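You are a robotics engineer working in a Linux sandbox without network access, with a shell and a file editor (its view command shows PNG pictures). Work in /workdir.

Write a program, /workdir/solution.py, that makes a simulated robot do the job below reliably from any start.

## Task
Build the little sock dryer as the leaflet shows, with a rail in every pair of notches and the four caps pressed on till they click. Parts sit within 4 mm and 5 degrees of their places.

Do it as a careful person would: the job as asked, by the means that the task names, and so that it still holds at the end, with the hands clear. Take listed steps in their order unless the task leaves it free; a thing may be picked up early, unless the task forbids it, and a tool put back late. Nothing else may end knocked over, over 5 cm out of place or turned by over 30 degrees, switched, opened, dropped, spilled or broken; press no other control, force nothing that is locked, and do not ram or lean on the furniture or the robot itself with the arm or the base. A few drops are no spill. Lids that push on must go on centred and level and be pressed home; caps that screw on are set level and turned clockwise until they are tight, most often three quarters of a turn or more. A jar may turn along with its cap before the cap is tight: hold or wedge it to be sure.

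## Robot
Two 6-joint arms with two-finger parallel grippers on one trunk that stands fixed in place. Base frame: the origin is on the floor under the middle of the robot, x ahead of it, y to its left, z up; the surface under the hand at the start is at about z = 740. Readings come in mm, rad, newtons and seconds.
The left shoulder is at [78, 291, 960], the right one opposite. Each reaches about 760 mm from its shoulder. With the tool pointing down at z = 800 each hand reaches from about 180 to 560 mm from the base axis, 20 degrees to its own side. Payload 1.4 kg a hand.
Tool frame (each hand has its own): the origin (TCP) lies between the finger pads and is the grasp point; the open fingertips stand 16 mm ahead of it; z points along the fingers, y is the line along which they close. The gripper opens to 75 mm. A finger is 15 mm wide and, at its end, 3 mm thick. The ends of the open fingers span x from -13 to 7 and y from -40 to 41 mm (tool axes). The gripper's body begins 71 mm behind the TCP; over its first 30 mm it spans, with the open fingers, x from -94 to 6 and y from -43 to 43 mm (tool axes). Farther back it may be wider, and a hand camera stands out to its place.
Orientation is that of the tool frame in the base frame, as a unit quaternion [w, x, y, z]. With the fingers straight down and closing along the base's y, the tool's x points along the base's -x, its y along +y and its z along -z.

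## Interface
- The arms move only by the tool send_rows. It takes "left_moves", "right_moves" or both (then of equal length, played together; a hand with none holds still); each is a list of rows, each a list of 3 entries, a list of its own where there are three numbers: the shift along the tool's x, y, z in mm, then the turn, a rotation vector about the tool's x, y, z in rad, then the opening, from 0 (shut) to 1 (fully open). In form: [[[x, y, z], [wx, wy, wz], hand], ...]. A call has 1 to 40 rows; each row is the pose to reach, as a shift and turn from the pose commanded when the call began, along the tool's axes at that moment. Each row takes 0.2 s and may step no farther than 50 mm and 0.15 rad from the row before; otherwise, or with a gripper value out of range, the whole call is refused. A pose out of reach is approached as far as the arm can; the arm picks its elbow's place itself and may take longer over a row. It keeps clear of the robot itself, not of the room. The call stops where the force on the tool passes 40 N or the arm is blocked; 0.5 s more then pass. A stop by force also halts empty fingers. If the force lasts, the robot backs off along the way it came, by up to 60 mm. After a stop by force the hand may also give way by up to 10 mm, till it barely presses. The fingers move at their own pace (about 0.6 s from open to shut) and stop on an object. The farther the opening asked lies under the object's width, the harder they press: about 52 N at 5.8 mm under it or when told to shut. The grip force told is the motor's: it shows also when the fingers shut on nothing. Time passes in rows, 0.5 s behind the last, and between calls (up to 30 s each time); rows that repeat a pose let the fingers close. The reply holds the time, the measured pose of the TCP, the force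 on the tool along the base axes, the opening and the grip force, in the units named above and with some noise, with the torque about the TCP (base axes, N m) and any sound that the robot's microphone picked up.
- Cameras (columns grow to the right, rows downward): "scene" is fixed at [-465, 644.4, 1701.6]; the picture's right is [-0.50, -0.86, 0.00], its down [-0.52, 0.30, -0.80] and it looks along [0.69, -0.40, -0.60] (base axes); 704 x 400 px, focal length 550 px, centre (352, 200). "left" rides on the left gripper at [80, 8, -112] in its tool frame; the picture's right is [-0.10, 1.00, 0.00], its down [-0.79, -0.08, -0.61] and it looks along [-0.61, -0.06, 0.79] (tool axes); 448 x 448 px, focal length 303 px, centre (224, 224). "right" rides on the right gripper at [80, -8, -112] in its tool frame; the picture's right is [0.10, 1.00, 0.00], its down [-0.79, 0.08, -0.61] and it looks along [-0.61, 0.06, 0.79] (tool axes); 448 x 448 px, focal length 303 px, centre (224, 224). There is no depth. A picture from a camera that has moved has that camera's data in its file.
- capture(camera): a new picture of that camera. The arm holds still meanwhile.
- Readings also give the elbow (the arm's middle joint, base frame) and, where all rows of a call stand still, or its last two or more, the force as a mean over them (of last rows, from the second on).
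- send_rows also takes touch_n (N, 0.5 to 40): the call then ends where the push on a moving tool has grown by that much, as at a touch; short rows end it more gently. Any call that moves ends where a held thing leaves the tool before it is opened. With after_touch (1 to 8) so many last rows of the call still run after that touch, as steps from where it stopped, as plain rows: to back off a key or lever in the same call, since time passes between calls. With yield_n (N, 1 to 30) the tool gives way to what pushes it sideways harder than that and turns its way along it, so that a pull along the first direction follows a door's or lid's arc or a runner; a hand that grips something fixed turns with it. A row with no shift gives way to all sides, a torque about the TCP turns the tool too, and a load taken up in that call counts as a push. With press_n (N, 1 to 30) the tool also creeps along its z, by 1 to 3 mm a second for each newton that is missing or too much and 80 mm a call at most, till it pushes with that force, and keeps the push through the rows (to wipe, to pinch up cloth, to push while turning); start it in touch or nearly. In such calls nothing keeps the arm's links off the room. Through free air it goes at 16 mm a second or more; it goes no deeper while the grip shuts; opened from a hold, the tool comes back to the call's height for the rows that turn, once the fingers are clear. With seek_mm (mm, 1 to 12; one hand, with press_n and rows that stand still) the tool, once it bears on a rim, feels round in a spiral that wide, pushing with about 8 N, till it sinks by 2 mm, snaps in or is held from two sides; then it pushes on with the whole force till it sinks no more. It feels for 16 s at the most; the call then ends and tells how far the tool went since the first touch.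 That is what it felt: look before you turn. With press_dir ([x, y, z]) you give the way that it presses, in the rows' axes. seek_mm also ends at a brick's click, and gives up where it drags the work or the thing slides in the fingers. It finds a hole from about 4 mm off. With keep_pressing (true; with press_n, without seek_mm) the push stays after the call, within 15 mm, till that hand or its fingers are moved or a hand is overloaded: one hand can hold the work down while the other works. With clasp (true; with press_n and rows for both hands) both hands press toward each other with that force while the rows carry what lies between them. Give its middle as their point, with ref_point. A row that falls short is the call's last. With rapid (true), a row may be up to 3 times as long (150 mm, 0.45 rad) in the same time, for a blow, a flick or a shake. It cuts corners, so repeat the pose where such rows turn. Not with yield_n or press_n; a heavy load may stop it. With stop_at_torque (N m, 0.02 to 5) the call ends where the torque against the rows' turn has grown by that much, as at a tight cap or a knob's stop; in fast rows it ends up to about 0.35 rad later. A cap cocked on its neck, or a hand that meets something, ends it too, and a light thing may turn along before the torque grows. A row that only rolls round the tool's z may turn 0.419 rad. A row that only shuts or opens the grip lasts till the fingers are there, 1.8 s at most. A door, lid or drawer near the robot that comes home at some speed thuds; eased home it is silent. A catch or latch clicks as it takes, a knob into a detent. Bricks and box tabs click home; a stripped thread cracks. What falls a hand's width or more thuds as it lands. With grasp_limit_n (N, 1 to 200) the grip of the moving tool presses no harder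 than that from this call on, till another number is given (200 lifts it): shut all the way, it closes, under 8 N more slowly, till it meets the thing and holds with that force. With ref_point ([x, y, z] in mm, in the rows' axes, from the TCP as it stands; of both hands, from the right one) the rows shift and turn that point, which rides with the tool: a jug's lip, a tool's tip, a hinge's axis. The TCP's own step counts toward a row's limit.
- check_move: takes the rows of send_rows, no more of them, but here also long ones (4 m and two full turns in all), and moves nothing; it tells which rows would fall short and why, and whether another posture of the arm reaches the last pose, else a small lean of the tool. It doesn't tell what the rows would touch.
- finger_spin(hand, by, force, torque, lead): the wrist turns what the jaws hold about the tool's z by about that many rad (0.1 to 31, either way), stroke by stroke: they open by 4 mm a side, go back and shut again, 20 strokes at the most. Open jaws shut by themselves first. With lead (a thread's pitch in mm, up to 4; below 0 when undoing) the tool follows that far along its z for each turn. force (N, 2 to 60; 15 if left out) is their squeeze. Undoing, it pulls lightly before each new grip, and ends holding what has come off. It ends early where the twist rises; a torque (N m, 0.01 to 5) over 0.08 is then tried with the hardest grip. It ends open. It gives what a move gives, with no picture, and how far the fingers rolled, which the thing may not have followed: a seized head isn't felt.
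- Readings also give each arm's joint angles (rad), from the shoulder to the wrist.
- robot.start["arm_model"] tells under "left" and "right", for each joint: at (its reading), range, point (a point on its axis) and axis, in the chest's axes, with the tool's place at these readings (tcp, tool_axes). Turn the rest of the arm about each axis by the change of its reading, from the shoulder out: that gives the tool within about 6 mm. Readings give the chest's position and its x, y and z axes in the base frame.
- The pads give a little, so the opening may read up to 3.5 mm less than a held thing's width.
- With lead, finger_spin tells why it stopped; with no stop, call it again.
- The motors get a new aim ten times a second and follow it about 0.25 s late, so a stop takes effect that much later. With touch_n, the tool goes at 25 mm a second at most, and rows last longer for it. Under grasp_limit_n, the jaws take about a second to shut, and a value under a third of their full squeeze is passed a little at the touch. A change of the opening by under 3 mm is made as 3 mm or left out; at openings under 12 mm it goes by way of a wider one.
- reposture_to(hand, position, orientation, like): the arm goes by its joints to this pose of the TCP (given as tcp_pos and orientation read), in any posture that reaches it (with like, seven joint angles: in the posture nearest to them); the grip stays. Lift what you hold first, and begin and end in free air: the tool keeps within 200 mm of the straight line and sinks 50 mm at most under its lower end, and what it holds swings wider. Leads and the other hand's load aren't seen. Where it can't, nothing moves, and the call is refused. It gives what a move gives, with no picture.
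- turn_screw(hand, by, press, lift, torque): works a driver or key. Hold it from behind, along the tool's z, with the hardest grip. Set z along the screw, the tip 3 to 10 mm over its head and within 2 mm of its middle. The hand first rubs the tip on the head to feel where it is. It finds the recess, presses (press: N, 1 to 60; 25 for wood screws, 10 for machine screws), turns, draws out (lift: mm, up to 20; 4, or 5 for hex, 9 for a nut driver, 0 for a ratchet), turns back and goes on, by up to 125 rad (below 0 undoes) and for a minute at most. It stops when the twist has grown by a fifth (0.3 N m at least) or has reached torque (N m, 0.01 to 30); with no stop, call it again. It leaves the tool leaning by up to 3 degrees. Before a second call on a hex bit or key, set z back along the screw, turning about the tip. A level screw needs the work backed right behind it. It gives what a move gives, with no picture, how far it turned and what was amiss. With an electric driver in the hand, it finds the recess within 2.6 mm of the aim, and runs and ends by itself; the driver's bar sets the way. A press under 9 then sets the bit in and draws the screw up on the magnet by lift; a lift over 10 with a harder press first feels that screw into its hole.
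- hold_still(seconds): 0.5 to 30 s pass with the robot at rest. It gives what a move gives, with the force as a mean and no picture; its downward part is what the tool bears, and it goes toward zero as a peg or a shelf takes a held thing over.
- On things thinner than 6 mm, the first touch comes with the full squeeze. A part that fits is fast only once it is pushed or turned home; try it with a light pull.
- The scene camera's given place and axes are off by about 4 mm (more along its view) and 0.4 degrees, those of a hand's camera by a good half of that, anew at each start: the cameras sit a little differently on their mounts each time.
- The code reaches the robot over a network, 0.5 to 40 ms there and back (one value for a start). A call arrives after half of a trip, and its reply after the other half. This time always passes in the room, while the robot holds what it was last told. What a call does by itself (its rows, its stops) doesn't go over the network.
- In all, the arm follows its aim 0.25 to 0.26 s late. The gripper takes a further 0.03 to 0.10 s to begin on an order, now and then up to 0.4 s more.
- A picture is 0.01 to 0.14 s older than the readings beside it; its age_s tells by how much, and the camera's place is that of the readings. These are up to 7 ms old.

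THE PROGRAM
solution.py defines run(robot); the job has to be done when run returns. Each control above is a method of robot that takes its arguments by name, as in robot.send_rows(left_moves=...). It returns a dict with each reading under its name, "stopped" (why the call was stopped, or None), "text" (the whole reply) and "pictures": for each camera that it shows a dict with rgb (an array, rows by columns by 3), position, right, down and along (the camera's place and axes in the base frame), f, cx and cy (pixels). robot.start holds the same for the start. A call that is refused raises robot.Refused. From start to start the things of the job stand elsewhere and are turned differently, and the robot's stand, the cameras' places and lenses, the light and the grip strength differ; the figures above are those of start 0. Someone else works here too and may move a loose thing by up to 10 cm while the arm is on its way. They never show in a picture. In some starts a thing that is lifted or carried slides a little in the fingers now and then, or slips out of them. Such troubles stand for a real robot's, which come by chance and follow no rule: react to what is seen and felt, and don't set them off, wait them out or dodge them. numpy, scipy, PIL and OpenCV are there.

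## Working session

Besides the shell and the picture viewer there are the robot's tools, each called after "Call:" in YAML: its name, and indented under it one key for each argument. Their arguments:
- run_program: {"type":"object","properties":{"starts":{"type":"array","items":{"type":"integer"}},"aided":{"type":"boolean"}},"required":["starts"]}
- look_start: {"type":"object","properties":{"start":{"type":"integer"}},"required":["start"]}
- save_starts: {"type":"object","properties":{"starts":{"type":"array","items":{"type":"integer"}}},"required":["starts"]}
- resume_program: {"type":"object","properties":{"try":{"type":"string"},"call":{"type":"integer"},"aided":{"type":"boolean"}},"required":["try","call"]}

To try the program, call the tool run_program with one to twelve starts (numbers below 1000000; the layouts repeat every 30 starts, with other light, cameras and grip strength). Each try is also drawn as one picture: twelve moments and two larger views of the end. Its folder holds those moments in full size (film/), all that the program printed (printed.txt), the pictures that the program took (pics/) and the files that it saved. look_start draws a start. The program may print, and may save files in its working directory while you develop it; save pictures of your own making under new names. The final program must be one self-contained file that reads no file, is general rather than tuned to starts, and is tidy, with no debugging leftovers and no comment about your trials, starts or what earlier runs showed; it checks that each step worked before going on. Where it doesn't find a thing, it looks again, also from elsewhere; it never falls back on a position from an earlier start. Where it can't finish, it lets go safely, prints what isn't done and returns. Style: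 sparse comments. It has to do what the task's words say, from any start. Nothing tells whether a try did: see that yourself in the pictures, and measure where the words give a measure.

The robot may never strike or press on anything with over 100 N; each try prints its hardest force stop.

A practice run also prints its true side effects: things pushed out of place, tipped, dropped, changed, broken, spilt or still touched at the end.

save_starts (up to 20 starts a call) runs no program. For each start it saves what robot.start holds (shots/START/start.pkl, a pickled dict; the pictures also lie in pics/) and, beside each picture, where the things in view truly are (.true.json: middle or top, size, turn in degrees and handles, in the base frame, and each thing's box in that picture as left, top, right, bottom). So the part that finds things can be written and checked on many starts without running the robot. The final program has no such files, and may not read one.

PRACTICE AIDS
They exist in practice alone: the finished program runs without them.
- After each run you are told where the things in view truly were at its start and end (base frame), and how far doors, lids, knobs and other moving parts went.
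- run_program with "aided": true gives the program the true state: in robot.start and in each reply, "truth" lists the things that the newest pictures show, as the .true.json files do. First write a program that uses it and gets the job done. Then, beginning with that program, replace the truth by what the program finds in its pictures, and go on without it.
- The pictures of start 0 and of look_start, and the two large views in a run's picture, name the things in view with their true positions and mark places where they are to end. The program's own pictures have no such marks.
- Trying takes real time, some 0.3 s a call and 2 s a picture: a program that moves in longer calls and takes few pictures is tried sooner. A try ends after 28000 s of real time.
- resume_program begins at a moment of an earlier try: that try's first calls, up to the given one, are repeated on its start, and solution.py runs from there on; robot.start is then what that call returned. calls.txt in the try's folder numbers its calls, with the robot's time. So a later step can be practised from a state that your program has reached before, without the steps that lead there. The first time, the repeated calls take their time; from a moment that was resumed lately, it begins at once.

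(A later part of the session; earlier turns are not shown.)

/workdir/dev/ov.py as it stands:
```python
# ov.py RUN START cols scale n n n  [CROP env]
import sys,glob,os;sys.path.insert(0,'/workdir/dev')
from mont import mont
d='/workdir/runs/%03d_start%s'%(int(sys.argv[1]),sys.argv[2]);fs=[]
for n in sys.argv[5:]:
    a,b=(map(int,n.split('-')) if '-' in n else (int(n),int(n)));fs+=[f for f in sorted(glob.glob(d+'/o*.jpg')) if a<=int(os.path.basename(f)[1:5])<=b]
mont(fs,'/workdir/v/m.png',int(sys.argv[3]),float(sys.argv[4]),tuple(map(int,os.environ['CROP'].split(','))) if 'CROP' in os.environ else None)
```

Call:
run_program:
  starts: [147,149,120,122,123,125,127,130,131,132]

```text
start 147: the program ran to its end; ended at 1433 s after 661 calls; force stops 0; side effects: none; picture: runs/025_start147/film.png
truly, at the start (base frame, mm): dryer base middle [541.0, 67.0, 760.0], turned -85.0 degrees; drying rail middle [496.0, 505.0, 771.0], turned -6.0 degrees; drying rail middle [492.0, 475.0, 771.0], turned -6.0 degrees; drying rail middle [489.0, 445.0, 771.0], turned -6.0 degrees; drying rail middle [486.0, 415.0, 771.0], turned -6.0 degrees; drying rail middle [482.0, 385.0, 771.0], turned -6.0 degrees; drying rail middle [479.0, 355.0, 771.0], turned -6.0 degrees; drying rail middle [476.0, 326.0, 771.0], turned -6.0 degrees; drying rail middle [472.0, 296.0, 771.0], turned -6.0 degrees; dryer upright middle [340.0, -370.0, 876.0], turned -90.0 degrees; dryer upright middle [410.0, -370.0, 876.0], turned -90.0 degrees; dryer upright middle [480.0, -370.0, 876.0], turned -90.0 degrees; dryer upright middle [550.0, -370.0, 876.0], turned -90.0 degrees; wide dryer arm middle [445.0, -175.0, 764.0], turned 0.0 degrees; wide dryer arm middle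 [445.0, -218.0, 764.0], turned 0.0 degrees; narrow dryer arm middle [445.0, -261.0, 764.0], turned 0.0 degrees
truly, at the end (base frame, mm): dryer base middle [420.0, 51.0, 760.0], turned -50.0 degrees; drying rail middle [465.0, 90.0, 980.0], turned -50.0 degrees; drying rail middle [418.0, 52.0, 980.0], turned -50.0 degrees; drying rail middle [373.0, 13.0, 980.0], turned -50.0 degrees; drying rail middle [347.0, -10.0, 880.0], turned -50.0 degrees; drying rail middle [373.0, 13.0, 880.0], turned -50.0 degrees; drying rail middle [418.0, 52.0, 880.0], turned -50.0 degrees; drying rail middle [464.0, 91.0, 880.0], turned -50.0 degrees; drying rail middle [490.0, 114.0, 880.0], turned -50.0 degrees; dryer upright middle [358.0, 169.0, 873.0], turned -19.0 degrees; dryer upright middle [525.0, -30.0, 873.0], turned -50.0 degrees; dryer upright middle [313.0, 132.0, 873.0], turned -19.0 degrees; dryer upright middle [481.0, -67.0, 873.0], turned -51.0 degrees; wide dryer arm middle [336.0, 151.0, 876.0], turned 40.0 degrees; wide dryer arm middle [503.0, -48.0, 876.0], turned 40.0 degrees; narrow dryer arm middle [503.0, -48.0, 976.0], turned 40.0 degrees
The sock dryer is built.

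start 149: the program ran to its end; ended at 1626 s after 719 calls; force stops 0; side effects: none; picture: runs/025_start149/film.png
truly, at the start (base frame, mm): dryer base middle [508.0, 170.0, 760.0], turned 7.0 degrees; drying rail middle [457.0, 600.0, 771.0], turned 11.0 degrees; drying rail middle [463.0, 571.0, 771.0], turned 11.0 degrees; drying rail middle [468.0, 541.0, 771.0], turned 11.0 degrees; drying rail middle [474.0, 512.0, 771.0], turned 11.0 degrees; drying rail middle [480.0, 482.0, 771.0], turned 11.0 degrees; drying rail middle [486.0, 453.0, 771.0], turned 11.0 degrees; drying rail middle [492.0, 423.0, 771.0], turned 11.0 degrees; drying rail middle [498.0, 394.0, 771.0], turned 11.0 degrees; dryer upright middle [352.0, -276.0, 876.0], turned -88.0 degrees; dryer upright middle [422.0, -273.0, 876.0], turned -88.0 degrees; dryer upright middle [492.0, -270.0, 876.0], turned -88.0 degrees; wide dryer arm middle [448.0, -77.0, 764.0], turned 2.0 degrees; wide dryer arm middle [386.0, -229.0, 764.0], turned 177.0 degrees; narrow dryer arm middle [452.0, -163.0, 764.0], turned 2.0 degrees; narrow dryer arm middle [599.0, -159.0, 764.0], turned 90.0 degrees
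truly, at the end (base frame, mm): dryer base middle [439.0, 133.0, 760.0], turned -32.0 degrees; drying rail middle [470.0, 184.0, 980.0], turned -32.0 degrees; drying rail middle [438.0, 133.0, 980.0], turned -32.0 degrees; drying rail middle [407.0, 82.0, 980.0], turned -32.0 degrees; drying rail middle [407.0, 82.0, 880.0], turned -32.0 degrees; drying rail middle [389.0, 52.0, 880.0], turned -32.0 degrees; drying rail middle [440.0, 132.0, 880.0], turned -32.0 degrees; drying rail middle [470.0, 183.0, 880.0], turned -32.0 degrees; drying rail middle [489.0, 213.0, 880.0], turned -32.0 degrees; dryer upright middle [565.0, 89.0, 873.0], turned -46.0 degrees; dryer upright middle [343.0, 226.0, 873.0], turned -107.0 degrees; dryer upright middle [534.0, 40.0, 873.0], turned -63.0 degrees; dryer upright middle [312.0, 176.0, 873.0], turned -31.0 degrees; wide dryer arm middle [549.0, 64.0, 876.0], turned 59.0 degrees; wide dryer arm middle [328.0, 201.0, 876.0], turned -122.0 degrees; narrow dryer arm middle [550.0, 64.0, 976.0], turned 59.0 degrees
The sock dryer is built.

start 120: the program ran to its end; ended at 1762 s after 785 calls; force stops 0; side effects: none; picture: runs/025_start120/film.png
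truly, at the start (base frame, mm): dryer base middle [541.0, 163.0, 760.0], turned 9.0 degrees; drying rail middle [494.0, 565.0, 771.0], turned 16.0 degrees; drying rail middle [502.0, 536.0, 771.0], turned 16.0 degrees; drying rail middle [510.0, 508.0, 771.0], turned 16.0 degrees; drying rail middle [518.0, 479.0, 771.0], turned 16.0 degrees; drying rail middle [526.0, 450.0, 771.0], turned 16.0 degrees; drying rail middle [534.0, 421.0, 771.0], turned 16.0 degrees; drying rail middle [542.0, 392.0, 771.0], turned 16.0 degrees; drying rail middle [550.0, 363.0, 771.0], turned 16.0 degrees; dryer upright middle [390.0, -220.0, 876.0], turned -90.0 degrees; dryer upright middle [460.0, -220.0, 876.0], turned -90.0 degrees; dryer upright middle [530.0, -220.0, 876.0], turned -90.0 degrees; dryer upright middle [600.0, -220.0, 876.0], turned -90.0 degrees; wide dryer arm middle [495.0, -25.0, 764.0], turned 0.0 degrees; wide dryer arm middle [495.0, -68.0, 764.0], turned 0.0 degrees; narrow dryer arm middle [495.0, -111.0, 764.0], turned 0.0 degrees
truly, at the end (base frame, mm): dryer base middle [463.0, 184.0, 760.0], turned -20.0 degrees; drying rail middle [463.0, 183.0, 980.0], turned -20.0 degrees; drying rail middle [442.0, 127.0, 980.0], turned -20.0 degrees; drying rail middle [482.0, 240.0, 980.0], turned -20.0 degrees; drying rail middle [444.0, 127.0, 880.0], turned -20.0 degrees; drying rail middle [483.0, 240.0, 880.0], turned -20.0 degrees; drying rail middle [495.0, 273.0, 880.0], turned -20.0 degrees; drying rail middle [432.0, 94.0, 880.0], turned -20.0 degrees; drying rail middle [464.0, 183.0, 880.0], turned -20.0 degrees; dryer upright middle [595.0, 167.0, 873.0], turned -50.0 degrees; dryer upright middle [576.0, 113.0, 873.0], turned -53.0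 degrees; dryer upright middle [350.0, 255.0, 873.0], turned -110.0 degrees; dryer upright middle [331.0, 200.0, 873.0], turned -52.0 degrees; wide dryer arm middle [340.0, 228.0, 876.0], turned 71.0 degrees; wide dryer arm middle [586.0, 140.0, 876.0], turned 71.0 degrees; narrow dryer arm middle [585.0, 140.0, 976.0], turned 70.0 degrees
The sock dryer is built.

start 122: the program ran to its end; ended at 1488 s after 672 calls; force stops 0; side effects: none; picture: runs/025_start122/film.png
truly, at the start (base frame, mm): dryer base middle [623.0, 6.0, 760.0], turned 1.0 degrees; drying rail middle [572.0, 470.0, 771.0], turned -15.0 degrees; drying rail middle [564.0, 441.0, 771.0], turned -15.0 degrees; drying rail middle [556.0, 412.0, 771.0], turned -15.0 degrees; drying rail middle [549.0, 382.0, 771.0], turned -15.0 degrees; drying rail middle [541.0, 353.0, 771.0], turned -15.0 degrees; drying rail middle [534.0, 324.0, 771.0], turned -15.0 degrees; drying rail middle [526.0, 295.0, 771.0], turned -15.0 degrees; drying rail middle [518.0, 266.0, 771.0], turned -15.0 degrees; dryer upright middle [440.0, -370.0, 876.0], turned -90.0 degrees; dryer upright middle [510.0, -370.0, 876.0], turned -90.0 degrees; dryer upright middle [580.0, -370.0, 876.0], turned -90.0 degrees; dryer upright middle [650.0, -370.0, 876.0], turned -90.0 degrees; wide dryer arm middle [545.0, -175.0, 764.0], turned 0.0 degrees; wide dryer arm middle [530.0, -234.0, 764.0], turned 177.0 degrees; narrow dryer arm middle [701.0, -338.0, 764.0], turned 95.0 degrees
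truly, at the end (base frame, mm): dryer base middle [497.0, 51.0, 760.0], turned -54.0 degrees; drying rail middle [574.0, 106.0, 880.0], turned -54.0 degrees; drying rail middle [546.0, 86.0, 980.0], turned -54.0 degrees; drying rail middle [496.0, 52.0, 980.0], turned -54.0 degrees; drying rail middle [420.0, -5.0, 881.0], turned -54.0 degrees; drying rail middle [545.0, 87.0, 880.0], turned -54.0 degrees; drying rail middle [449.0, 15.0, 881.0], turned -54.0 degrees; drying rail middle [497.0, 51.0, 881.0], turned -54.0 degrees; drying rail middle [448.0, 16.0, 981.0], turned -54.0 degrees; dryer upright middle [444.0, 173.0, 873.0], turned -24.0 degrees; dryer upright middle [597.0, -38.0, 873.0], turned -54.0 degrees; dryer upright middle [397.0, 139.0, 873.0], turned -21.0 degrees; dryer upright middle [550.0, -72.0, 874.0], turned -68.0 degrees; wide dryer arm middle [421.0, 156.0, 876.0], turned 36.0 degrees; wide dryer arm middle [574.0, -55.0, 876.0], turned -143.0 degrees; narrow dryer arm middle [574.0, -55.0, 976.0], turned -143.0 degrees
The sock dryer is built.

start 123: the simulator could not run this start; take another

start 125: the program ran to its end; ended at 1652 s after 746 calls; force stops 0; side effects: none; picture: runs/025_start125/film.png
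truly, at the start (base frame, mm): dryer base middle [598.0, 38.0, 760.0], turned 2.0 degrees; drying rail middle [493.0, 446.0, 771.0], turned 14.0 degrees; drying rail middle [500.0, 417.0, 771.0], turned 14.0 degrees; drying rail middle [507.0, 387.0, 771.0], turned 14.0 degrees; drying rail middle [514.0, 358.0, 771.0], turned 14.0 degrees; drying rail middle [521.0, 329.0, 771.0], turned 14.0 degrees; drying rail middle [528.0, 300.0, 771.0], turned 14.0 degrees; drying rail middle [535.0, 271.0, 771.0], turned 14.0 degrees; drying rail middle [542.0, 242.0, 771.0], turned 14.0 degrees; dryer upright middle [440.0, -370.0, 876.0], turned -90.0 degrees; dryer upright middle [510.0, -370.0, 876.0], turned -90.0 degrees; dryer upright middle [580.0, -370.0, 876.0], turned -90.0 degrees; dryer upright middle [650.0, -370.0, 876.0], turned -90.0 degrees; wide dryer arm middle [697.0, -137.0, 762.0], turned 21.0 degrees; wide dryer arm middle [545.0, -218.0, 764.0], turned 0.0 degrees; narrow dryer arm middle [545.0, -261.0, 764.0], turned 0.0 degrees
truly, at the end (base frame, mm): dryer base middle [509.0, 1.0, 760.0], turned -22.0 degrees; drying rail middle [534.0, 56.0, 880.0], turned -22.0 degrees; drying rail middle [488.0, -55.0, 880.0], turned -22.0 degrees; drying rail middle [511.0, 0.0, 880.0], turned -22.0 degrees; drying rail middle [546.0, 89.0, 880.0], turned -22.0 degrees; drying rail middle [487.0, -55.0, 980.0], turned -22.0 degrees; drying rail middle [532.0, 57.0, 980.0], turned -22.0 degrees; drying rail middle [510.0, 0.0, 980.0], turned -22.0 degrees; drying rail middle [475.0, -88.0, 880.0], turned -22.0 degrees; dryer upright middle [641.0, -21.0, 873.0], turned -35.0 degrees; dryer upright middle [619.0, -74.0, 873.0], turned -53.0 degrees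; dryer upright middle [400.0, 76.0, 873.0], turned -35.0 degrees; dryer upright middle [378.0, 22.0, 873.0], turned -54.0 degrees; wide dryer arm middle [630.0, -48.0, 876.0], turned 68.0 degrees; wide dryer arm middle [389.0, 49.0, 876.0], turned 68.0 degrees; narrow dryer arm middle [630.0, -48.0, 976.0], turned 68.0 degrees
The sock dryer is built.

start 127: the program ran to its end; ended at 1514 s after 691 calls; force stops 0; side effects: none; picture: runs/025_start127/film.png
truly, at the start (base frame, mm): dryer base middle [488.0, 109.0, 760.0], turned -24.0 degrees; drying rail middle [439.0, 607.0, 771.0], turned -2.0 degrees; drying rail middle [438.0, 577.0, 771.0], turned -2.0 degrees; drying rail middle [438.0, 547.0, 771.0], turned -2.0 degrees; drying rail middle [437.0, 517.0, 771.0], turned -2.0 degrees; drying rail middle [436.0, 487.0, 771.0], turned -2.0 degrees; drying rail middle [435.0, 457.0, 771.0], turned -2.0 degrees; drying rail middle [434.0, 427.0, 771.0], turned -2.0 degrees; drying rail middle [434.0, 397.0, 771.0], turned -2.0 degrees; dryer upright middle [340.0, -320.0, 876.0], turned -90.0 degrees; dryer upright middle [410.0, -320.0, 876.0], turned -91.0 degrees; dryer upright middle [480.0, -320.0, 876.0], turned -90.0 degrees; dryer upright middle [550.0, -320.0, 876.0], turned -90.0 degrees; wide dryer arm middle [445.0, -125.0, 764.0], turned 0.0 degrees; wide dryer arm middle [591.0, -169.0, 764.0], turned -1.0 degrees; narrow dryer arm middle [445.0, -211.0, 764.0], turned 0.0 degrees
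truly, at the end (base frame, mm): dryer base middle [428.0, 92.0, 760.0], turned -39.0 degrees; drying rail middle [368.0, 18.0, 880.0], turned -39.0 degrees; drying rail middle [391.0, 45.0, 980.0], turned -39.0 degrees; drying rail middle [466.0, 138.0, 980.0], turned -39.0 degrees; drying rail middle [429.0, 91.0, 980.0], turned -39.0 degrees; drying rail middle [392.0, 44.0, 880.0], turned -39.0 degrees; drying rail middle [429.0, 92.0, 880.0], turned -39.0 degrees; drying rail middle [467.0, 138.0, 880.0], turned -39.0 degrees; drying rail middle [489.0, 165.0, 880.0], turned -39.0 degrees; dryer upright middle [548.0, 33.0, 873.0], turned -72.0 degrees; dryer upright middle [345.0, 196.0, 873.0], turned -83.0 degrees; dryer upright middle [511.0, -12.0, 873.0], turned -70.0 degrees; wide dryer arm middle [327.0, 173.0, 876.0], turned 52.0 degrees; wide dryer arm middle [530.0, 10.0, 876.0], turned 51.0 degrees; narrow dryer arm middle [530.0, 10.0, 976.0], turned 51.0 degrees; narrow dryer arm middle [327.0, 174.0, 976.0], turned 52.0 degrees
The sock dryer is built.

start 130: the program ran to its end; ended at 2345 s after 1011 calls; force stops 0; side effects: none; picture: runs/025_start130/film.png
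truly, at the start (base frame, mm): dryer base middle [591.0, 13.0, 760.0], turned 179.0 degrees; drying rail middle [485.0, 442.0, 771.0], turned 25.0 degrees; drying rail middle [498.0, 415.0, 771.0], turned 25.0 degrees; drying rail middle [511.0, 388.0, 771.0], turned 25.0 degrees; drying rail middle [523.0, 360.0, 771.0], turned 25.0 degrees; drying rail middle [536.0, 333.0, 771.0], turned 25.0 degrees; drying rail middle [548.0, 306.0, 771.0], turned 25.0 degrees; drying rail middle [561.0, 279.0, 771.0], turned 25.0 degrees; drying rail middle [574.0, 251.0, 771.0], turned 25.0 degrees; dryer upright middle [440.0, -370.0, 876.0], turned -90.0 degrees; dryer upright middle [510.0, -370.0, 876.0], turned -90.0 degrees; dryer upright middle [580.0, -370.0, 876.0], turned -90.0 degrees; dryer upright middle [650.0, -370.0, 876.0], turned -90.0 degrees; wide dryer arm middle [545.0, -175.0, 764.0], turned 0.0 degrees; wide dryer arm middle [545.0, -218.0, 764.0], turned 0.0 degrees; narrow dryer arm middle [696.0, -295.0, 764.0], turned -91.0 degrees
truly, at the end (base frame, mm): dryer base middle [507.0, 15.0, 760.0], turned 167.0 degrees; drying rail middle [507.0, 15.0, 880.0], turned -13.0 degrees; drying rail middle [498.0, 415.0, 771.0], turned 25.0 degrees; drying rail middle [511.0, 388.0, 771.0], turned 25.0 degrees; drying rail middle [523.0, 360.0, 771.0], turned 25.0 degrees; drying rail middle [482.0, -77.0, 880.0], turned -13.0 degrees; drying rail middle [495.0, -44.0, 880.0], turned -13.0 degrees; drying rail middle [529.0, 107.0, 880.0], turned -13.0 degrees; drying rail middle [522.0, 73.0, 880.0], turned -13.0 degrees; dryer upright middle [640.0, 13.0, 873.0], turned -45.0 degrees; dryer upright middle [627.0, -43.0, 873.0], turned -45.0 degrees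; dryer upright middle [387.0, 73.0, 873.0], turned -26.0 degrees; dryer upright middle [373.0, 17.0, 873.0], turned -46.0 degrees; wide dryer arm middle [633.0, -15.0, 876.0], turned 76.0 degrees; wide dryer arm middle [380.0, 45.0, 876.0], turned 76.0 degrees; narrow dryer arm middle [380.0, 45.0, 976.0], turned -104.0 degrees
Not in place: 1 x cap
Not in place: 3 x rail

start 131: the program ran to its end; ended at 1483 s after 659 calls; force stops 0; side effects: none; picture: runs/025_start131/film.png
truly, at the start (base frame, mm): dryer base middle [508.0, 166.0, 760.0], turned 84.0 degrees; drying rail middle [470.0, 601.0, 771.0], turned 6.0 degrees; drying rail middle [473.0, 571.0, 771.0], turned 6.0 degrees; drying rail middle [476.0, 541.0, 771.0], turned 6.0 degrees; drying rail middle [479.0, 512.0, 771.0], turned 6.0 degrees; drying rail middle [481.0, 482.0, 771.0], turned 6.0 degrees; drying rail middle [484.0, 452.0, 771.0], turned 6.0 degrees; drying rail middle [487.0, 422.0, 771.0], turned 6.0 degrees; drying rail middle [490.0, 392.0, 771.0], turned 6.0 degrees; dryer upright middle [340.0, -270.0, 876.0], turned -90.0 degrees; dryer upright middle [409.0, -271.0, 876.0], turned -87.0 degrees; dryer upright middle [480.0, -270.0, 876.0], turned -90.0 degrees; dryer upright middle [550.0, -270.0, 876.0], turned -90.0 degrees; wide dryer arm middle [445.0, -75.0, 764.0], turned 0.0 degrees; wide dryer arm middle [445.0, -118.0, 764.0], turned 0.0 degrees; narrow dryer arm middle [445.0, -161.0, 764.0], turned 0.0 degrees
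truly, at the end (base frame, mm): dryer base middle [430.0, 142.0, 760.0], turned 137.0 degrees; drying rail middle [471.0, 186.0, 980.0], turned -43.0 degrees; drying rail middle [430.0, 142.0, 980.0], turned -43.0 degrees; drying rail middle [390.0, 98.0, 981.0], turned -43.0 degrees; drying rail middle [366.0, 72.0, 881.0], turned -43.0 degrees; drying rail middle [389.0, 98.0, 881.0], turned -43.0 degrees; drying rail middle [431.0, 142.0, 881.0], turned -43.0 degrees; drying rail middle [471.0, 186.0, 880.0], turned -43.0 degrees; drying rail middle [495.0, 212.0, 880.0], turned -43.0 degrees; dryer upright middle [356.0, 252.0, 873.0], turned -101.0 degrees; dryer upright middle [545.0, 74.0, 873.0], turned -54.0 degrees; dryer upright middle [316.0, 210.0, 873.0], turned -30.0 degrees; dryer upright middle [505.0, 31.0, 874.0], turned -57.0 degrees; wide dryer arm middle [336.0, 231.0, 876.0], turned 47.0 degrees; wide dryer arm middle [525.0, 52.0, 876.0], turned 47.0 degrees; narrow dryer arm middle [336.0, 231.0, 976.0], turned 47.0 degrees
The sock dryer is built.

start 132: the program ran to its end; ended at 1721 s after 756 calls; force stops 0; side effects: none; picture: runs/025_start132/film.png
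truly, at the start (base frame, mm): dryer base middle [534.0, 86.0, 760.0], turned 90.0 degrees; drying rail middle [560.0, 552.0, 771.0], turned -10.0 degrees; drying rail middle [554.0, 523.0, 771.0], turned -10.0 degrees; drying rail middle [549.0, 493.0, 771.0], turned -10.0 degrees; drying rail middle [544.0, 464.0, 771.0], turned -10.0 degrees; drying rail middle [538.0, 434.0, 771.0], turned -10.0 degrees; drying rail middle [533.0, 405.0, 771.0], turned -10.0 degrees; drying rail middle [528.0, 375.0, 771.0], turned -10.0 degrees; drying rail middle [522.0, 346.0, 771.0], turned -10.0 degrees; dryer upright middle [390.0, -320.0, 876.0], turned -90.0 degrees; dryer upright middle [460.0, -320.0, 876.0], turned -90.0 degrees; dryer upright middle [530.0, -320.0, 876.0], turned -90.0 degrees; dryer upright middle [600.0, -320.0, 876.0], turned -90.0 degrees; wide dryer arm middle [495.0, -125.0, 764.0], turned 0.0 degrees; wide dryer arm middle [495.0, -168.0, 764.0], turned 0.0 degrees; narrow dryer arm middle [495.0, -211.0, 764.0], turned 0.0 degrees
truly, at the end (base frame, mm): dryer base middle [460.0, 89.0, 760.0], turned 116.0 degrees; drying rail middle [406.0, 63.0, 980.0], turned -63.0 degrees; drying rail middle [460.0, 89.0, 980.0], turned -64.0 degrees; drying rail middle [514.0, 116.0, 980.0], turned -64.0 degrees; drying rail middle [375.0, 46.0, 880.0], turned -64.0 degrees; drying rail middle [407.0, 62.0, 880.0], turned -64.0 degrees; drying rail middle [514.0, 115.0, 880.0], turned -64.0 degrees; drying rail middle [460.0, 89.0, 880.0], turned -64.0 degrees; drying rail middle [545.0, 131.0, 880.0], turned -64.0 degrees; dryer upright middle [428.0, 218.0, 873.0], turned -75.0 degrees; dryer upright middle [376.0, 192.0, 873.0], turned -30.0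 degrees; dryer upright middle [544.0, -14.0, 873.0], turned -62.0 degrees; dryer upright middle [492.0, -40.0, 873.0], turned -63.0 degrees; wide dryer arm middle [402.0, 205.0, 876.0], turned 27.0 degrees; wide dryer arm middle [518.0, -27.0, 876.0], turned 26.0 degrees; narrow dryer arm middle [518.0, -27.0, 976.0], turned 26.0 degrees
The sock dryer is built.
```

```bash
cd /workdir && for s in 147 149 120 122 125 127 131 132; do echo "== $s"; grep -aE "TROUBLE|DROPPED|out of reach|Traceback" runs/025_start$s/log.txt | cut -c1-130 | head -8; done; echo == 130; grep -aE "TROUBLE|DROPPED|out of reach|Traceback|MOVE|CHECKPOINT|heard|STUCK" runs/025_start130/log.txt | awk -F'[][]' '$2>380' | cut -c1-150
```

```text
== 147
[555] TROUBLE the cap is not home
== 149
[418] TROUBLE the narrow is not where it was
== 120
[415] TROUBLE the narrow was not gripped
[436] TROUBLE the narrow was not gripped
[458] TROUBLE the narrow was not gripped
[478] TROUBLE the narrow was not gripped
== 122
== 125
[181] TROUBLE the wide is not where it was
== 127
[88] TROUBLE the upright is not where it was
== 131
== 132
[205] TROUBLE the wide is not home
[617] TROUBLE the cap is not home
[652] TROUBLE the cap is not home
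== 130
[394] CHECKPOINT rail clock 820 real 858 cpu 128
[394] MOVE left ra6  cost 1.5 w 8 tilt 28>24 at [-4.7  0.   4.5] to [527.2  94.9 880. ]
[441] TROUBLE the rail is not home
[441] CHECKPOINT rail clock 927 real 969 cpu 148
[441] MOVE right ra5  cost 3.3 w 8 tilt 15>12 at [-3.7  0.   5.3] to [487.9 -55.  880.2]
[469] CHECKPOINT narrow clock 997 real 1042 cpu 158
[476] MOVE right na0 RELAY cost 29.2 w 12 tilt 0>0 at [-56.5   0.   25. ] to [ 459.5 -276.   751. ]
[498] MOVE right na0  cost 17.4 w 10 tilt 59>58 at [-69.2  11.5  29.1] to [628.7 -31.2 963.2]
[527] CHECKPOINT narrow clock 1138 real 1184 cpu 182
[527] MOVE right na1  cost 12.2 w 10 tilt 40>39 at [-69.2   9.5  29.8] to [377.4  36.1 963. ]
[552] CHECKPOINT cap clock 1189 real 1247 cpu 189
[578] MOVE right ca1 RELAY cost 23.6 w 17 tilt 30>35 at [-7.2  0.  18.4] to [ 390.7 -355.1  758.6]
[600] MOVE right ca1  cost 13.2 w 17 tilt 21>70 at [-2.7 -9.9 12.1] to [637.   -3.2 989.6]
[635] REPLY heard thud
[650] TROUBLE the cap is not home
[668] MOVE left ca2 RELAY cost 35.6 w 17 tilt 40>25 at [-8.3  0.  17.1] to [392.1 441.  747.6]
[711] MOVE left ca2 RELAY cost 47.8 w 17 tilt 31>35 at [-2.8  0.  -1.9] to [399.2 494.4 755.6]
[751] MOVE left ca2  cost 12.9 w 17 tilt 11>80 at [-5.1  8.9 10.3] to [636.   -3.1 989.9]
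[773] REPLY heard snap
[777] CHECKPOINT cap clock 1808 real 1856 cpu 331
[797] MOVE right ca0  cost 13.2 w 17 tilt 49>50 at [-6.6 -6.6 15.5] to [621.2 -59.2 989.9]
[823] REPLY heard snap
[827] CHECKPOINT cap clock 1912 real 1956 cpu 342
[850] MOVE right ca3 RELAY cost 20.1 w 17 tilt 11>15 at [-9.3  0.   6.5] to [ 341.6 -347.   755.6]
[892] MOVE right ca3  cost 10.2 w 17 tilt 0>90 at [-9.7 -2.6  8.5] to [385.1  63.9 989.7]
[915] REPLY heard snap
[918] CHECKPOINT cap clock 2135 real 2166 cpu 378
[925] REPLY left hand out of reach, approached as far as the arm can row 1 (row 1: joint 4 at its end (1 is at the shoulder); short by 18.0 mm and 0.0
[1011] CHECKPOINT END clock 2345 real 2379 cpu 420
```

```bash
cd /workdir && X="travel|guess" W=150 dev/lg 025 130 600 668 | cut -c1-150; cat src/j_search.py | sed -n 95,221p
```

```text
[600] see r ba0:1.00/36 bo0:0.91/875 ca3:0.95/107
[600] cap ways [ 90.8 22.4 51.7 117.4 116.7 112.9 45.8 91.1 91.7 91.7 32.5 96.4 71.7]
[600] cap 1.0 0.26 -0.01
[600] see r bo0:0.93/494 ca1:1.00/105 ca3:0.98/104
[600] see r bo0:0.87/760 ca0:0.96/62 ca1:0.99/88 ca2:1.00/58 ca3:0.97/80
[600] see r ba0:0.97/36 bo0:0.91/875 ca1:1.00/91 ca3:0.96/107
[600] MOVE right ca1 cost 13.2 w 17 tilt 21>70 at [-2.7 -9.9 12.1] to [637. -3.2 989.6]
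[603] see r bo0:0.91/448 ca1:0.95/113 ca3:0.99/107
[608] take at [ 0.4 1.1 -0.7 -0. -0.1 0.3]
[609] gap 15.6 16.8
[613] see r na0:0.97/395 ca1:0.46/65
[613] doubt 2.01 misfit [ 1.7 -0.3 20.7 -0. 0.6 -0.4]
[614] watch expects 1.30 of 17
[615] see l bo0:0.89/147 up0:0.66/64 up1:0.78/87 wi1:0.95/303 na0:0.97/442 ra0:0.94/98 ra4:0.83/173 ra5:0.80/191 ca1:0.95/43
[615] doubt 0.94 misfit [ 1.5 -0.3 19.4 -0. 0.6 -0.3]
[616] watch expects 0.80 of 16
[617] see l ba0:0.87/504 bo0:0.79/339 up0:0.86/166 up1:0.78/138 wi1:0.91/463 na0:0.94/331 ra0:0.84/355 ra4:0.77/64 ra5:0.69/370 ra6:0.99/221 ra7:0.87/
[617] doubt 0.72 misfit [ 0.8 0.1 19.1 -0. 0.8 -0.4]
[620] settle 0.49 [ 0.3 0. 13.3 0. 0.1 0. ]
[621] push to 1.3 F 0 [ 1.1 3. 6.9 0. -0.6 0.4] f [-0.5 0. 3. ]
[622] push to 1.0 F 0 [ 1. 3. 6.1 0. -0.6 0.4] f [-2.5 -0.7 1.8]
[623] push to 1.1 F 2 [ 1.8 2. 5.4 0. -0.5 0.3] f [-1. -0.4 4.1]
[624] push to 1.0 F 5 [ 3.6 1.9 5. -0. -0.9 0.5] f [3.7 1.5 6.9]
[625] push to 1.0 F 8 [ 2.1 0.4 1.8 -0. -0.2 0.1] f [-4.1 -1.6 8.5]
[626] push to 0.8 F 8 [ 3. 0.8 2. -0. -0.4 0.2] f [-2.1 -0.9 8.8]
[627] push to 1.0 F 11 [ 1.4 2. 0.8 0. -0.1 0. ] f [ 2.1 0.5 10.9]
[628] STOPPED stopped in row 10 (right hand): the arm was blocked; the commanded pose is now the measured one
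[628] REPLY stopped in row 10 (right hand) the arm was blocked; the commanded pose is now the measured one
[630] STOPPED stopped in row 7 (right hand): the arm was blocked; the commanded pose is now the measured one
[630] REPLY stopped in row 7 (right hand) the arm was blocked; the commanded pose is now the measured one
[632] STOPPED stopped in row 11 (right hand): the arm was blocked; the commanded pose is now the measured one
[632] REPLY stopped in row 11 (right hand) the arm was blocked; the commanded pose is now the measured one
[635] REPLY heard thud
[637] see l ba0:0.86/508 bo0:0.83/335 up0:0.85/135 up1:0.77/152 wi1:0.91/453 na0:0.96/332 ra0:0.94/351 ra4:0.78/60 ra5:0.68/358 ra6:0.99/217 ra7:0.83/
[637] examine 4.47 [ 0.3 0.2 0. -0. 0.1 -0. ] [0.]
[638] see r na0:0.82/409 ca1:0.35/71
[638] examine 4.47 [ 0.3 0.2 0. -0. 0.1 -0. ] [0.]
[640] watch expects 2.49 of 16
[641] see l ba0:0.88/468 bo0:0.76/131 up0:0.94/131 up1:0.97/192 wi1:0.92/446 na0:0.98/584 ra0:0.96/231 ra4:0.86/165 ra5:0.97/192 ra6:0.96/45 ra7:0.98/
[641] examine 4.32 [ 0.4 -0.1 -0. -0. 0.1 0. ] [-0.]
[645] see r ba0:0.94/282 tr0:0.68/192 up0:0.98/90 up1:1.00/59 wi1:0.96/145 na0:0.95/520 ra0:1.00/174 ra5:1.00/55 ra6:0.78/306 ra7:0.96/281
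[647] see r ba0:0.85/250 tr0:0.47/248 up0:0.88/97 up1:0.97/141 up2:0.73/34 wi1:0.89/265 na0:0.89/532 ra0:1.00/341 ra1:0.91/202 ra2:0.95/194 ra3:0.97/1
[650] see r ba0:0.92/172 tr0:0.75/233 up0:0.96/71 up1:0.93/56 wi1:0.95/95 na0:0.93/536 ra0:1.00/140 ra2:0.83/63 ra3:0.80/149 ra6:0.77/343 ra7:0.92/254
[650] TROUBLE the cap is not home
[668] see l tr0:0.89/437 ra1:0.99/349 ra2:0.99/362 ra3:0.98/372
[668] see l ba0:0.94/471 bo0:0.57/48 tr0:0.97/496 up2:0.85/152 up3:0.63/175 wi0:0.98/213 na1:0.96/90 ra0:0.87/72 ra1:1.00/104 ra2:1.00/140 ra3:1.00/20
[668] see l ba0:0.93/508 bo0:0.83/80 tr0:0.97/489 up2:0.91/45 up3:0.88/194 wi0:0.97/293 wi1:0.85/37 na1:0.94/91 ra0:0.90/52 ra1:1.00/250 ra2:0.99/129 
[668] see l ba0:0.91/677 bo0:0.78/238 tr0:0.97/566 up0:0.82/55 up2:0.95/166 up3:0.88/188 wi0:0.99/383 wi1:0.92/150 na0:1.00/73 na1:0.96/334 ra0:0.85/1
[668] see r ba0:0.96/258 bo0:0.90/843 up1:0.89/73 wi1:0.89/146 na0:0.99/70 ra4:0.99/145 ra5:0.93/91 ca0:1.00/52 ca2:0.99/58 ca3:0.97/57
[668] see r ba0:0.90/577 bo0:0.92/673 tr0:1.00/65 up0:0.81/34 up1:0.93/51 up2:0.90/56 up3:0.95/56 wi0:0.90/102 wi1:0.85/41 ra0:1.00/39 ra1:0.94/32 ra2
[668] see r ba0:0.95/516 bo0:0.93/547 tr0:0.30/30 up2:0.95/76 up3:0.95/174 wi0:0.98/236 wi1:0.93/75 na1:0.99/122 ra0:0.89/133 ra4:0.93/155 ra5:0.88/11
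[668] see r ba0:0.92/583 bo0:0.94/416 tr0:0.83/230 up0:0.90/73 up1:0.72/46 up2:0.92/100 up3:0.96/154 wi0:0.94/213 wi1:0.86/158 na0:0.94/144 na1:0.94/1
[668] MOVE left ca2 RELAY cost 35.6 w 17 tilt 40>25 at [-8.3 0. 17.1] to [392.1 441. 747.6]
            return good
        return test

    def best_fit(self, guesses, views, least):
        """The part and pose that explain the views best, of guesses (part, pose, how vague); None if none does."""
        fits = [(*fit(p.shape, pose, loose_spread(p.shape, scale), views, self.world.scene()), p) for p, pose, scale in guesses]
        dbg_fits(fits)
        scored = []
        for pose, share, length, part in fits:
            share -= 0.03 * max(TABLE - 2 - apply(pose, part.shape.corners)[:, 2].min(), 0)
            if share > least and length > min(2 * part.shape.size, 50):
                scored.append((share ** 2 * length, part, pose))
        return max(scored, key=lambda s: s[0])[1:] if scored else None

    def recognise(self, views, kinds, allowed, hints=(), least=0.3):
        """Explains what is unknown in the views by the parts that are missing; hints are guesses to try as well."""
        world, clues = self.world, self.clues(views)
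        while missing := {p.kind: p for p in world.of_kind(*kinds) + [hint[0] for hint in hints] if not p.known}:
            guesses = [hint for hint in hints if not hint[0].known]
            for kind, part in missing.items():
                hunts = [hunt(probes, clues, allowed) for probes in PROBES[kind]]
                guesses += [(part, pose, 0.4) for pose, score in hunts if score > max(0.3, 0.6 * max(s for _, s in hunts))]
            best = self.best_fit(guesses, views, least)
            if best is None:
                break
            part, pose = best
            if part.kind in REVERSALS:
                other_way = pose @ shift_by(part.shape.middle) @ REVERSALS[part.kind] @ shift_by(-part.shape.middle)
                part, pose = self.best_fit([(part, pose, 0.3), (part, other_way, 0.4)], views, least) or best
            part.put(None, pose, loose_spread(part.shape))
            part.sure = False
            for clue in clues:
                clue.cover([(pose, part.shape)])

    def close_views(self, target, size, count, along=(0, 0, 0)):
        """Pictures of a place from near by and from different sides, by preference along an axis."""
        hands, views, taken = self.hands, [], [np.array([0, 0, -1.0])]
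        scene = self.world.scene(self.world.of_kind("board", "tray"))
        for arm in sorted(hands.free_arms(), key=lambda arm: norm(ROOT[arm.hand] - target)):
            postures = hands.viewpoints(arm, target, 130 + size, 220 + 1.3 * size, count=12000)[:40]
            cameras = fk(arm.hand, postures) @ arm.mount
            rays = unit(cameras[:, :3, 3] - target)
            hidden = [Lens(c, arm.f, arm.centre).hidden(apply(inv(c), target[None]), scene)[0] for c in cameras]
            merit = 2 * np.abs(rays @ along) - np.abs(rays[:, 2] - 0.75) - hidden
            for _ in range(min(4, len(postures))):
                if len(views) == count:
                    return views
                apart = np.minimum(np.arccos(np.clip(rays @ np.transpose(taken), -1, 1)).min(1), 0.9)
                k = np.argmax(merit + apart - Space.stride(arm.posture, postures) / 5000)
                taken.append(rays[k])
                with suppress(Trouble):
                    hands.travel(arm, postures[k], opening=75.0)
                    views.append(self.world.observe(arm))
        return views

    def inspect(self, part, poses=()):
        """Looks closely at how a loose part lies, which may be at other poses too; it is unknown afterwards if it is not there."""
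        world, middle = self.world, part.middle
        hints = [(part, part.pose, 0.5), (part, part.pose, 2)] + [(part, pose, 1.2) for pose in poses]
        part.known, part.blocking = False, True
        views = self.close_views(middle, part.shape.size, 3)
        part.blocking = False
        for radius in (25 + 0.3 * part.shape.size, 150):
            if views and not part.known:
                self.recognise(views, [], self.allowed(middle, radius), hints, 0.5)
        if part.known and part.kind == "cap":
            self.check_cap(part, views)
        if part.known:
            self.confirm(part, views)
            part.sure = True

    def check_cap(self, cap, views):
        """Tells which way a cap's mouth points, with more pictures of its ends if need be."""
        cap.known, cap.blocking = False, True
        pose, share, lead = turn_cap(cap.pose, views, self.world.scene())
        dbg("cap", share, lead, pose[2, 2])
        if share < 0.75 or lead < 0.1:
            views += self.close_views(cap.middle, cap.shape.size, 2, pose[:3, 2])
            pose, share, lead = turn_cap(pose, views, self.world.scene())
            dbg("cap again", share, lead, pose[2, 2])
        cap.put(None, pose, loose_spread(cap.shape, 0.5))
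        cap.known, cap.blocking = share > 0.72, False

    def blind_spots(self, views):
        """Points just over the table that none of the views shows well."""
        points = np.stack(np.meshgrid(np.arange(170, 720, 25), np.arange(-500, 650, 25), TABLE + 20), -1).reshape(-1, 3)
        points, scene = points[self.allowed()(points)], self.world.scene(self.world.of_kind("board", "tray"))
        points = points[Space("left", self.world.blocks(table=False)).distance(Cluster(6, [0, 0, 0, 0]), shift_by(points), 1) > 3]
        for view in views:
            seen = apply(inv(view.pose), points)
            points = points[~view.framed(seen, 25) | (norm(seen) > 650) | view.hidden(seen, scene)]
        return points

    def sweep(self, views, kinds):
        """Seeks the missing parts of some kinds in the views, and then in the places that these do not show."""
        world = self.world
        for looks_left in range(4, -1, -1):
            self.recognise(views, kinds, self.allowed())
            missing, spots = [part for part in world.of_kind(*kinds) if not part.known], self.blind_spots(views)
            if not (looks_left and missing and len(spots)):
                return
            target = spots[np.argmin(norm(spots - world.source(missing[0].kind).middle) + RNG.uniform(0, 200, len(spots)))]
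            dbg("blind", len(spots), target)
            views += self.close_views(target, 170, 1)

    def search(self, kind):
        self.sweep([self.world.review(view) for view in self.tour(True)], [kind])

    def find_again(self, holder):
        """Finds the base, the board or the tray, with what it holds, after it has been moved."""
        world, former = self.world, holder.pose
        others = [p for p in world.parts if holder in (p, p.parent) or p.kind in ("board", "tray")]
        for attempt in range(3):
            views = self.tour(True) if attempt else self.close_views(holder.middle, 250, 2)
            guesses = [(former, 30, 6)]
            pose, score = hunt(PROBES[holder.kind][0], [Clues(v, world.scene(others)) for v in views], self.allowed(holder.middle, 200))
            if score > 0.3:
                guesses.append((pose @ rot(2, PI * (pose[:3, 0] @ former[:3, 0] < 0)), 5, 1.5))
            fits = [fit(holder.shape, guess, spread_about(holder.shape.middle, (s, s, 0.1), (0.02, 0.02, turn)), views, world.scene([holder]), 1500)
                    for guess, s, turn in guesses]
            dbg("find again", holder.kind, score, [f[1:] for f in fits])
            pose = max(fits, key=lambda f: f[2])[0]
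            holder.put(None, shift(*pose[:2, 3], TABLE) @ rot(2, heading(pose)), spread_about(holder.shape.middle, (4, 4, 0.1), (0.02, 0.02, 1.5)))
            if self.confirm(holder, views):
                return
            holder.put(None, former, spread_about(holder.shape.middle, (4, 4, 0.1), (0.02, 0.02, 1.5)))
        raise Trouble(f"the {holder.kind} is not to be found")
```

View /workdir/runs/025_start130/film.png

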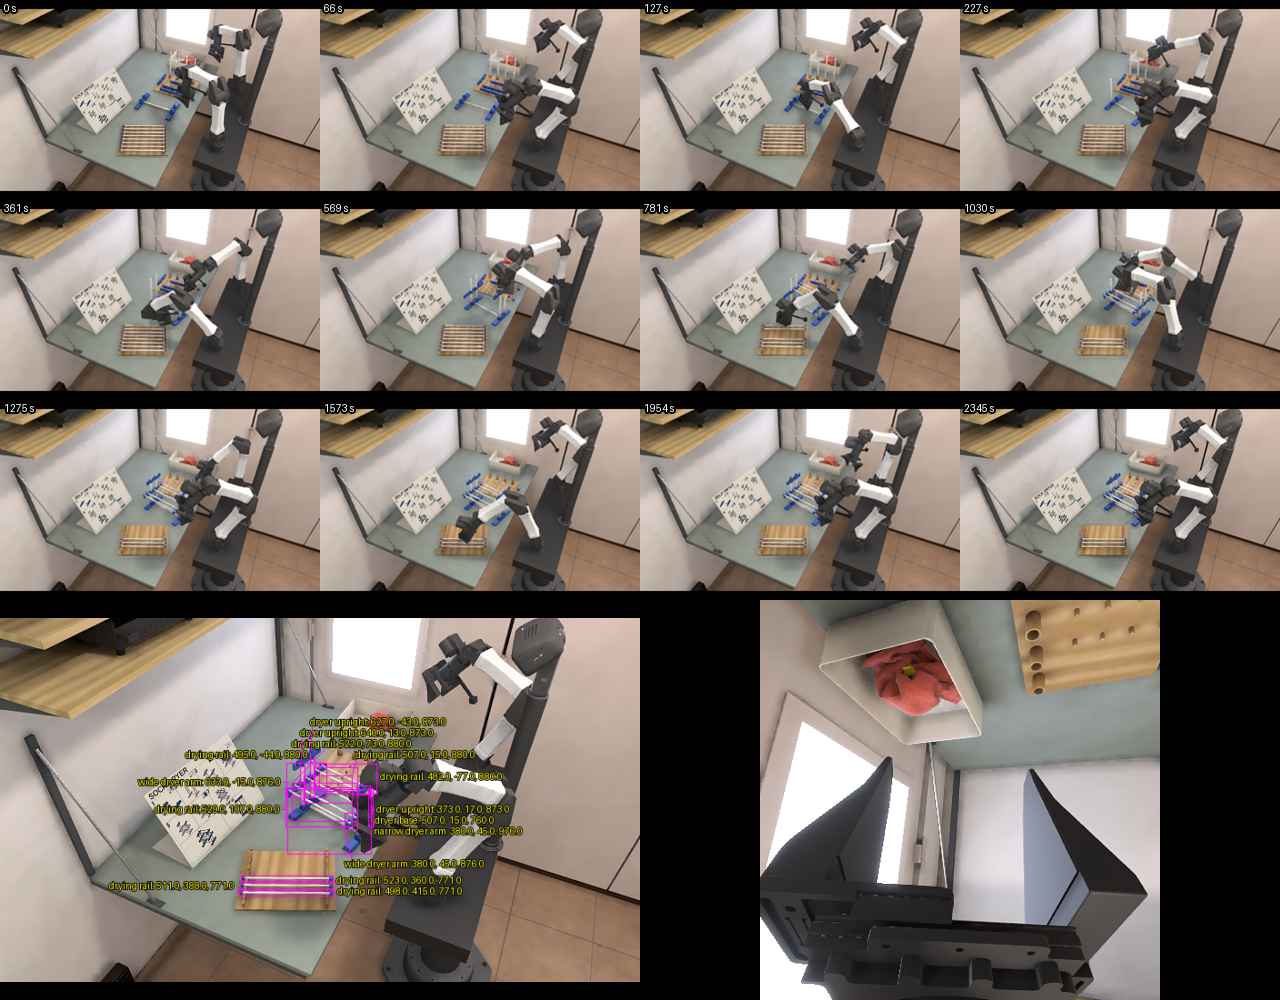

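```bash
cd /workdir && python3 dev/ov.py 025 130 3 0.5 613 615 617 637 638 641 2>&1 | tail -1; cp v/m.png v/a.png; awk -F'[][]' '$2>=918' runs/025_start130/log.txt | grep -aE "blind|guess" | cut -c1-120 | head -50; ls runs/025_start130/o09[2-9]* runs/025_start130/o1* | tr '\n' ' ' | sed 's/runs\/025_start130\///g'
```

```text
[939] guess cap 0.70/59 [675.1 -82.3 754.1] [ 0.5 -0.1  0.9] yaw 61
[939] guess cap 0.95/85 [680.6 -78.2 748.1] [-0.8 -0.1  0.6] yaw 58
[939] guess cap 0.63/55 [677.8 -79.5 749.1] [-0.5  0.  -0.9] yaw -121
[957] guess cap 0.73/82 [681.6 -77.6 748.5] [ 0.5 -0.2  0.9] yaw 21
[957] guess cap 0.67/82 [683.1 -77.7 748.7] [-1.   0.   0.2] yaw -23
[957] guess cap 0.58/71 [681.2 -77.9 748. ] [-0.2 -0.1 -1. ] yaw -141
[975] guess cap 0.67/35 [686.2 -74.6 747.4] [ 0.1 -0.   1. ] yaw 3
[975] guess cap 0.49/25 [687.2 -73.9 748.2] [-1.   0.  -0.1] yaw -3
[975] guess cap 0.60/29 [684.6 -73.6 745.8] [-0.3 -0.1 -0.9] yaw -124
[993] guess cap 0.86/147 [682.9 -76.4 748. ] [ 0.4 -0.1  0.9] yaw 7
[993] guess cap 0.68/118 [682.4 -76.2 747.4] [-0.8 -0.   0.6] yaw 5
[993] guess cap 0.67/102 [681.2 -75.7 746.2] [-0.2 -0.1 -1. ] yaw -129
[1011] guess cap 0.65/98 [685.8 -76.2 746.2] [ 0.4 -0.1  0.9] yaw 70
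[1011] guess cap 0.71/115 [683.5 -76.4 746.8] [-1.  -0.  -0.2] yaw -12
[1011] guess cap 0.71/106 [682.  -75.8 747.1] [-0.3 -0.1 -0.9] yaw -129
o0939.jpg o0957.jpg o0975.jpg o0993.jpg o1011.jpg 
```

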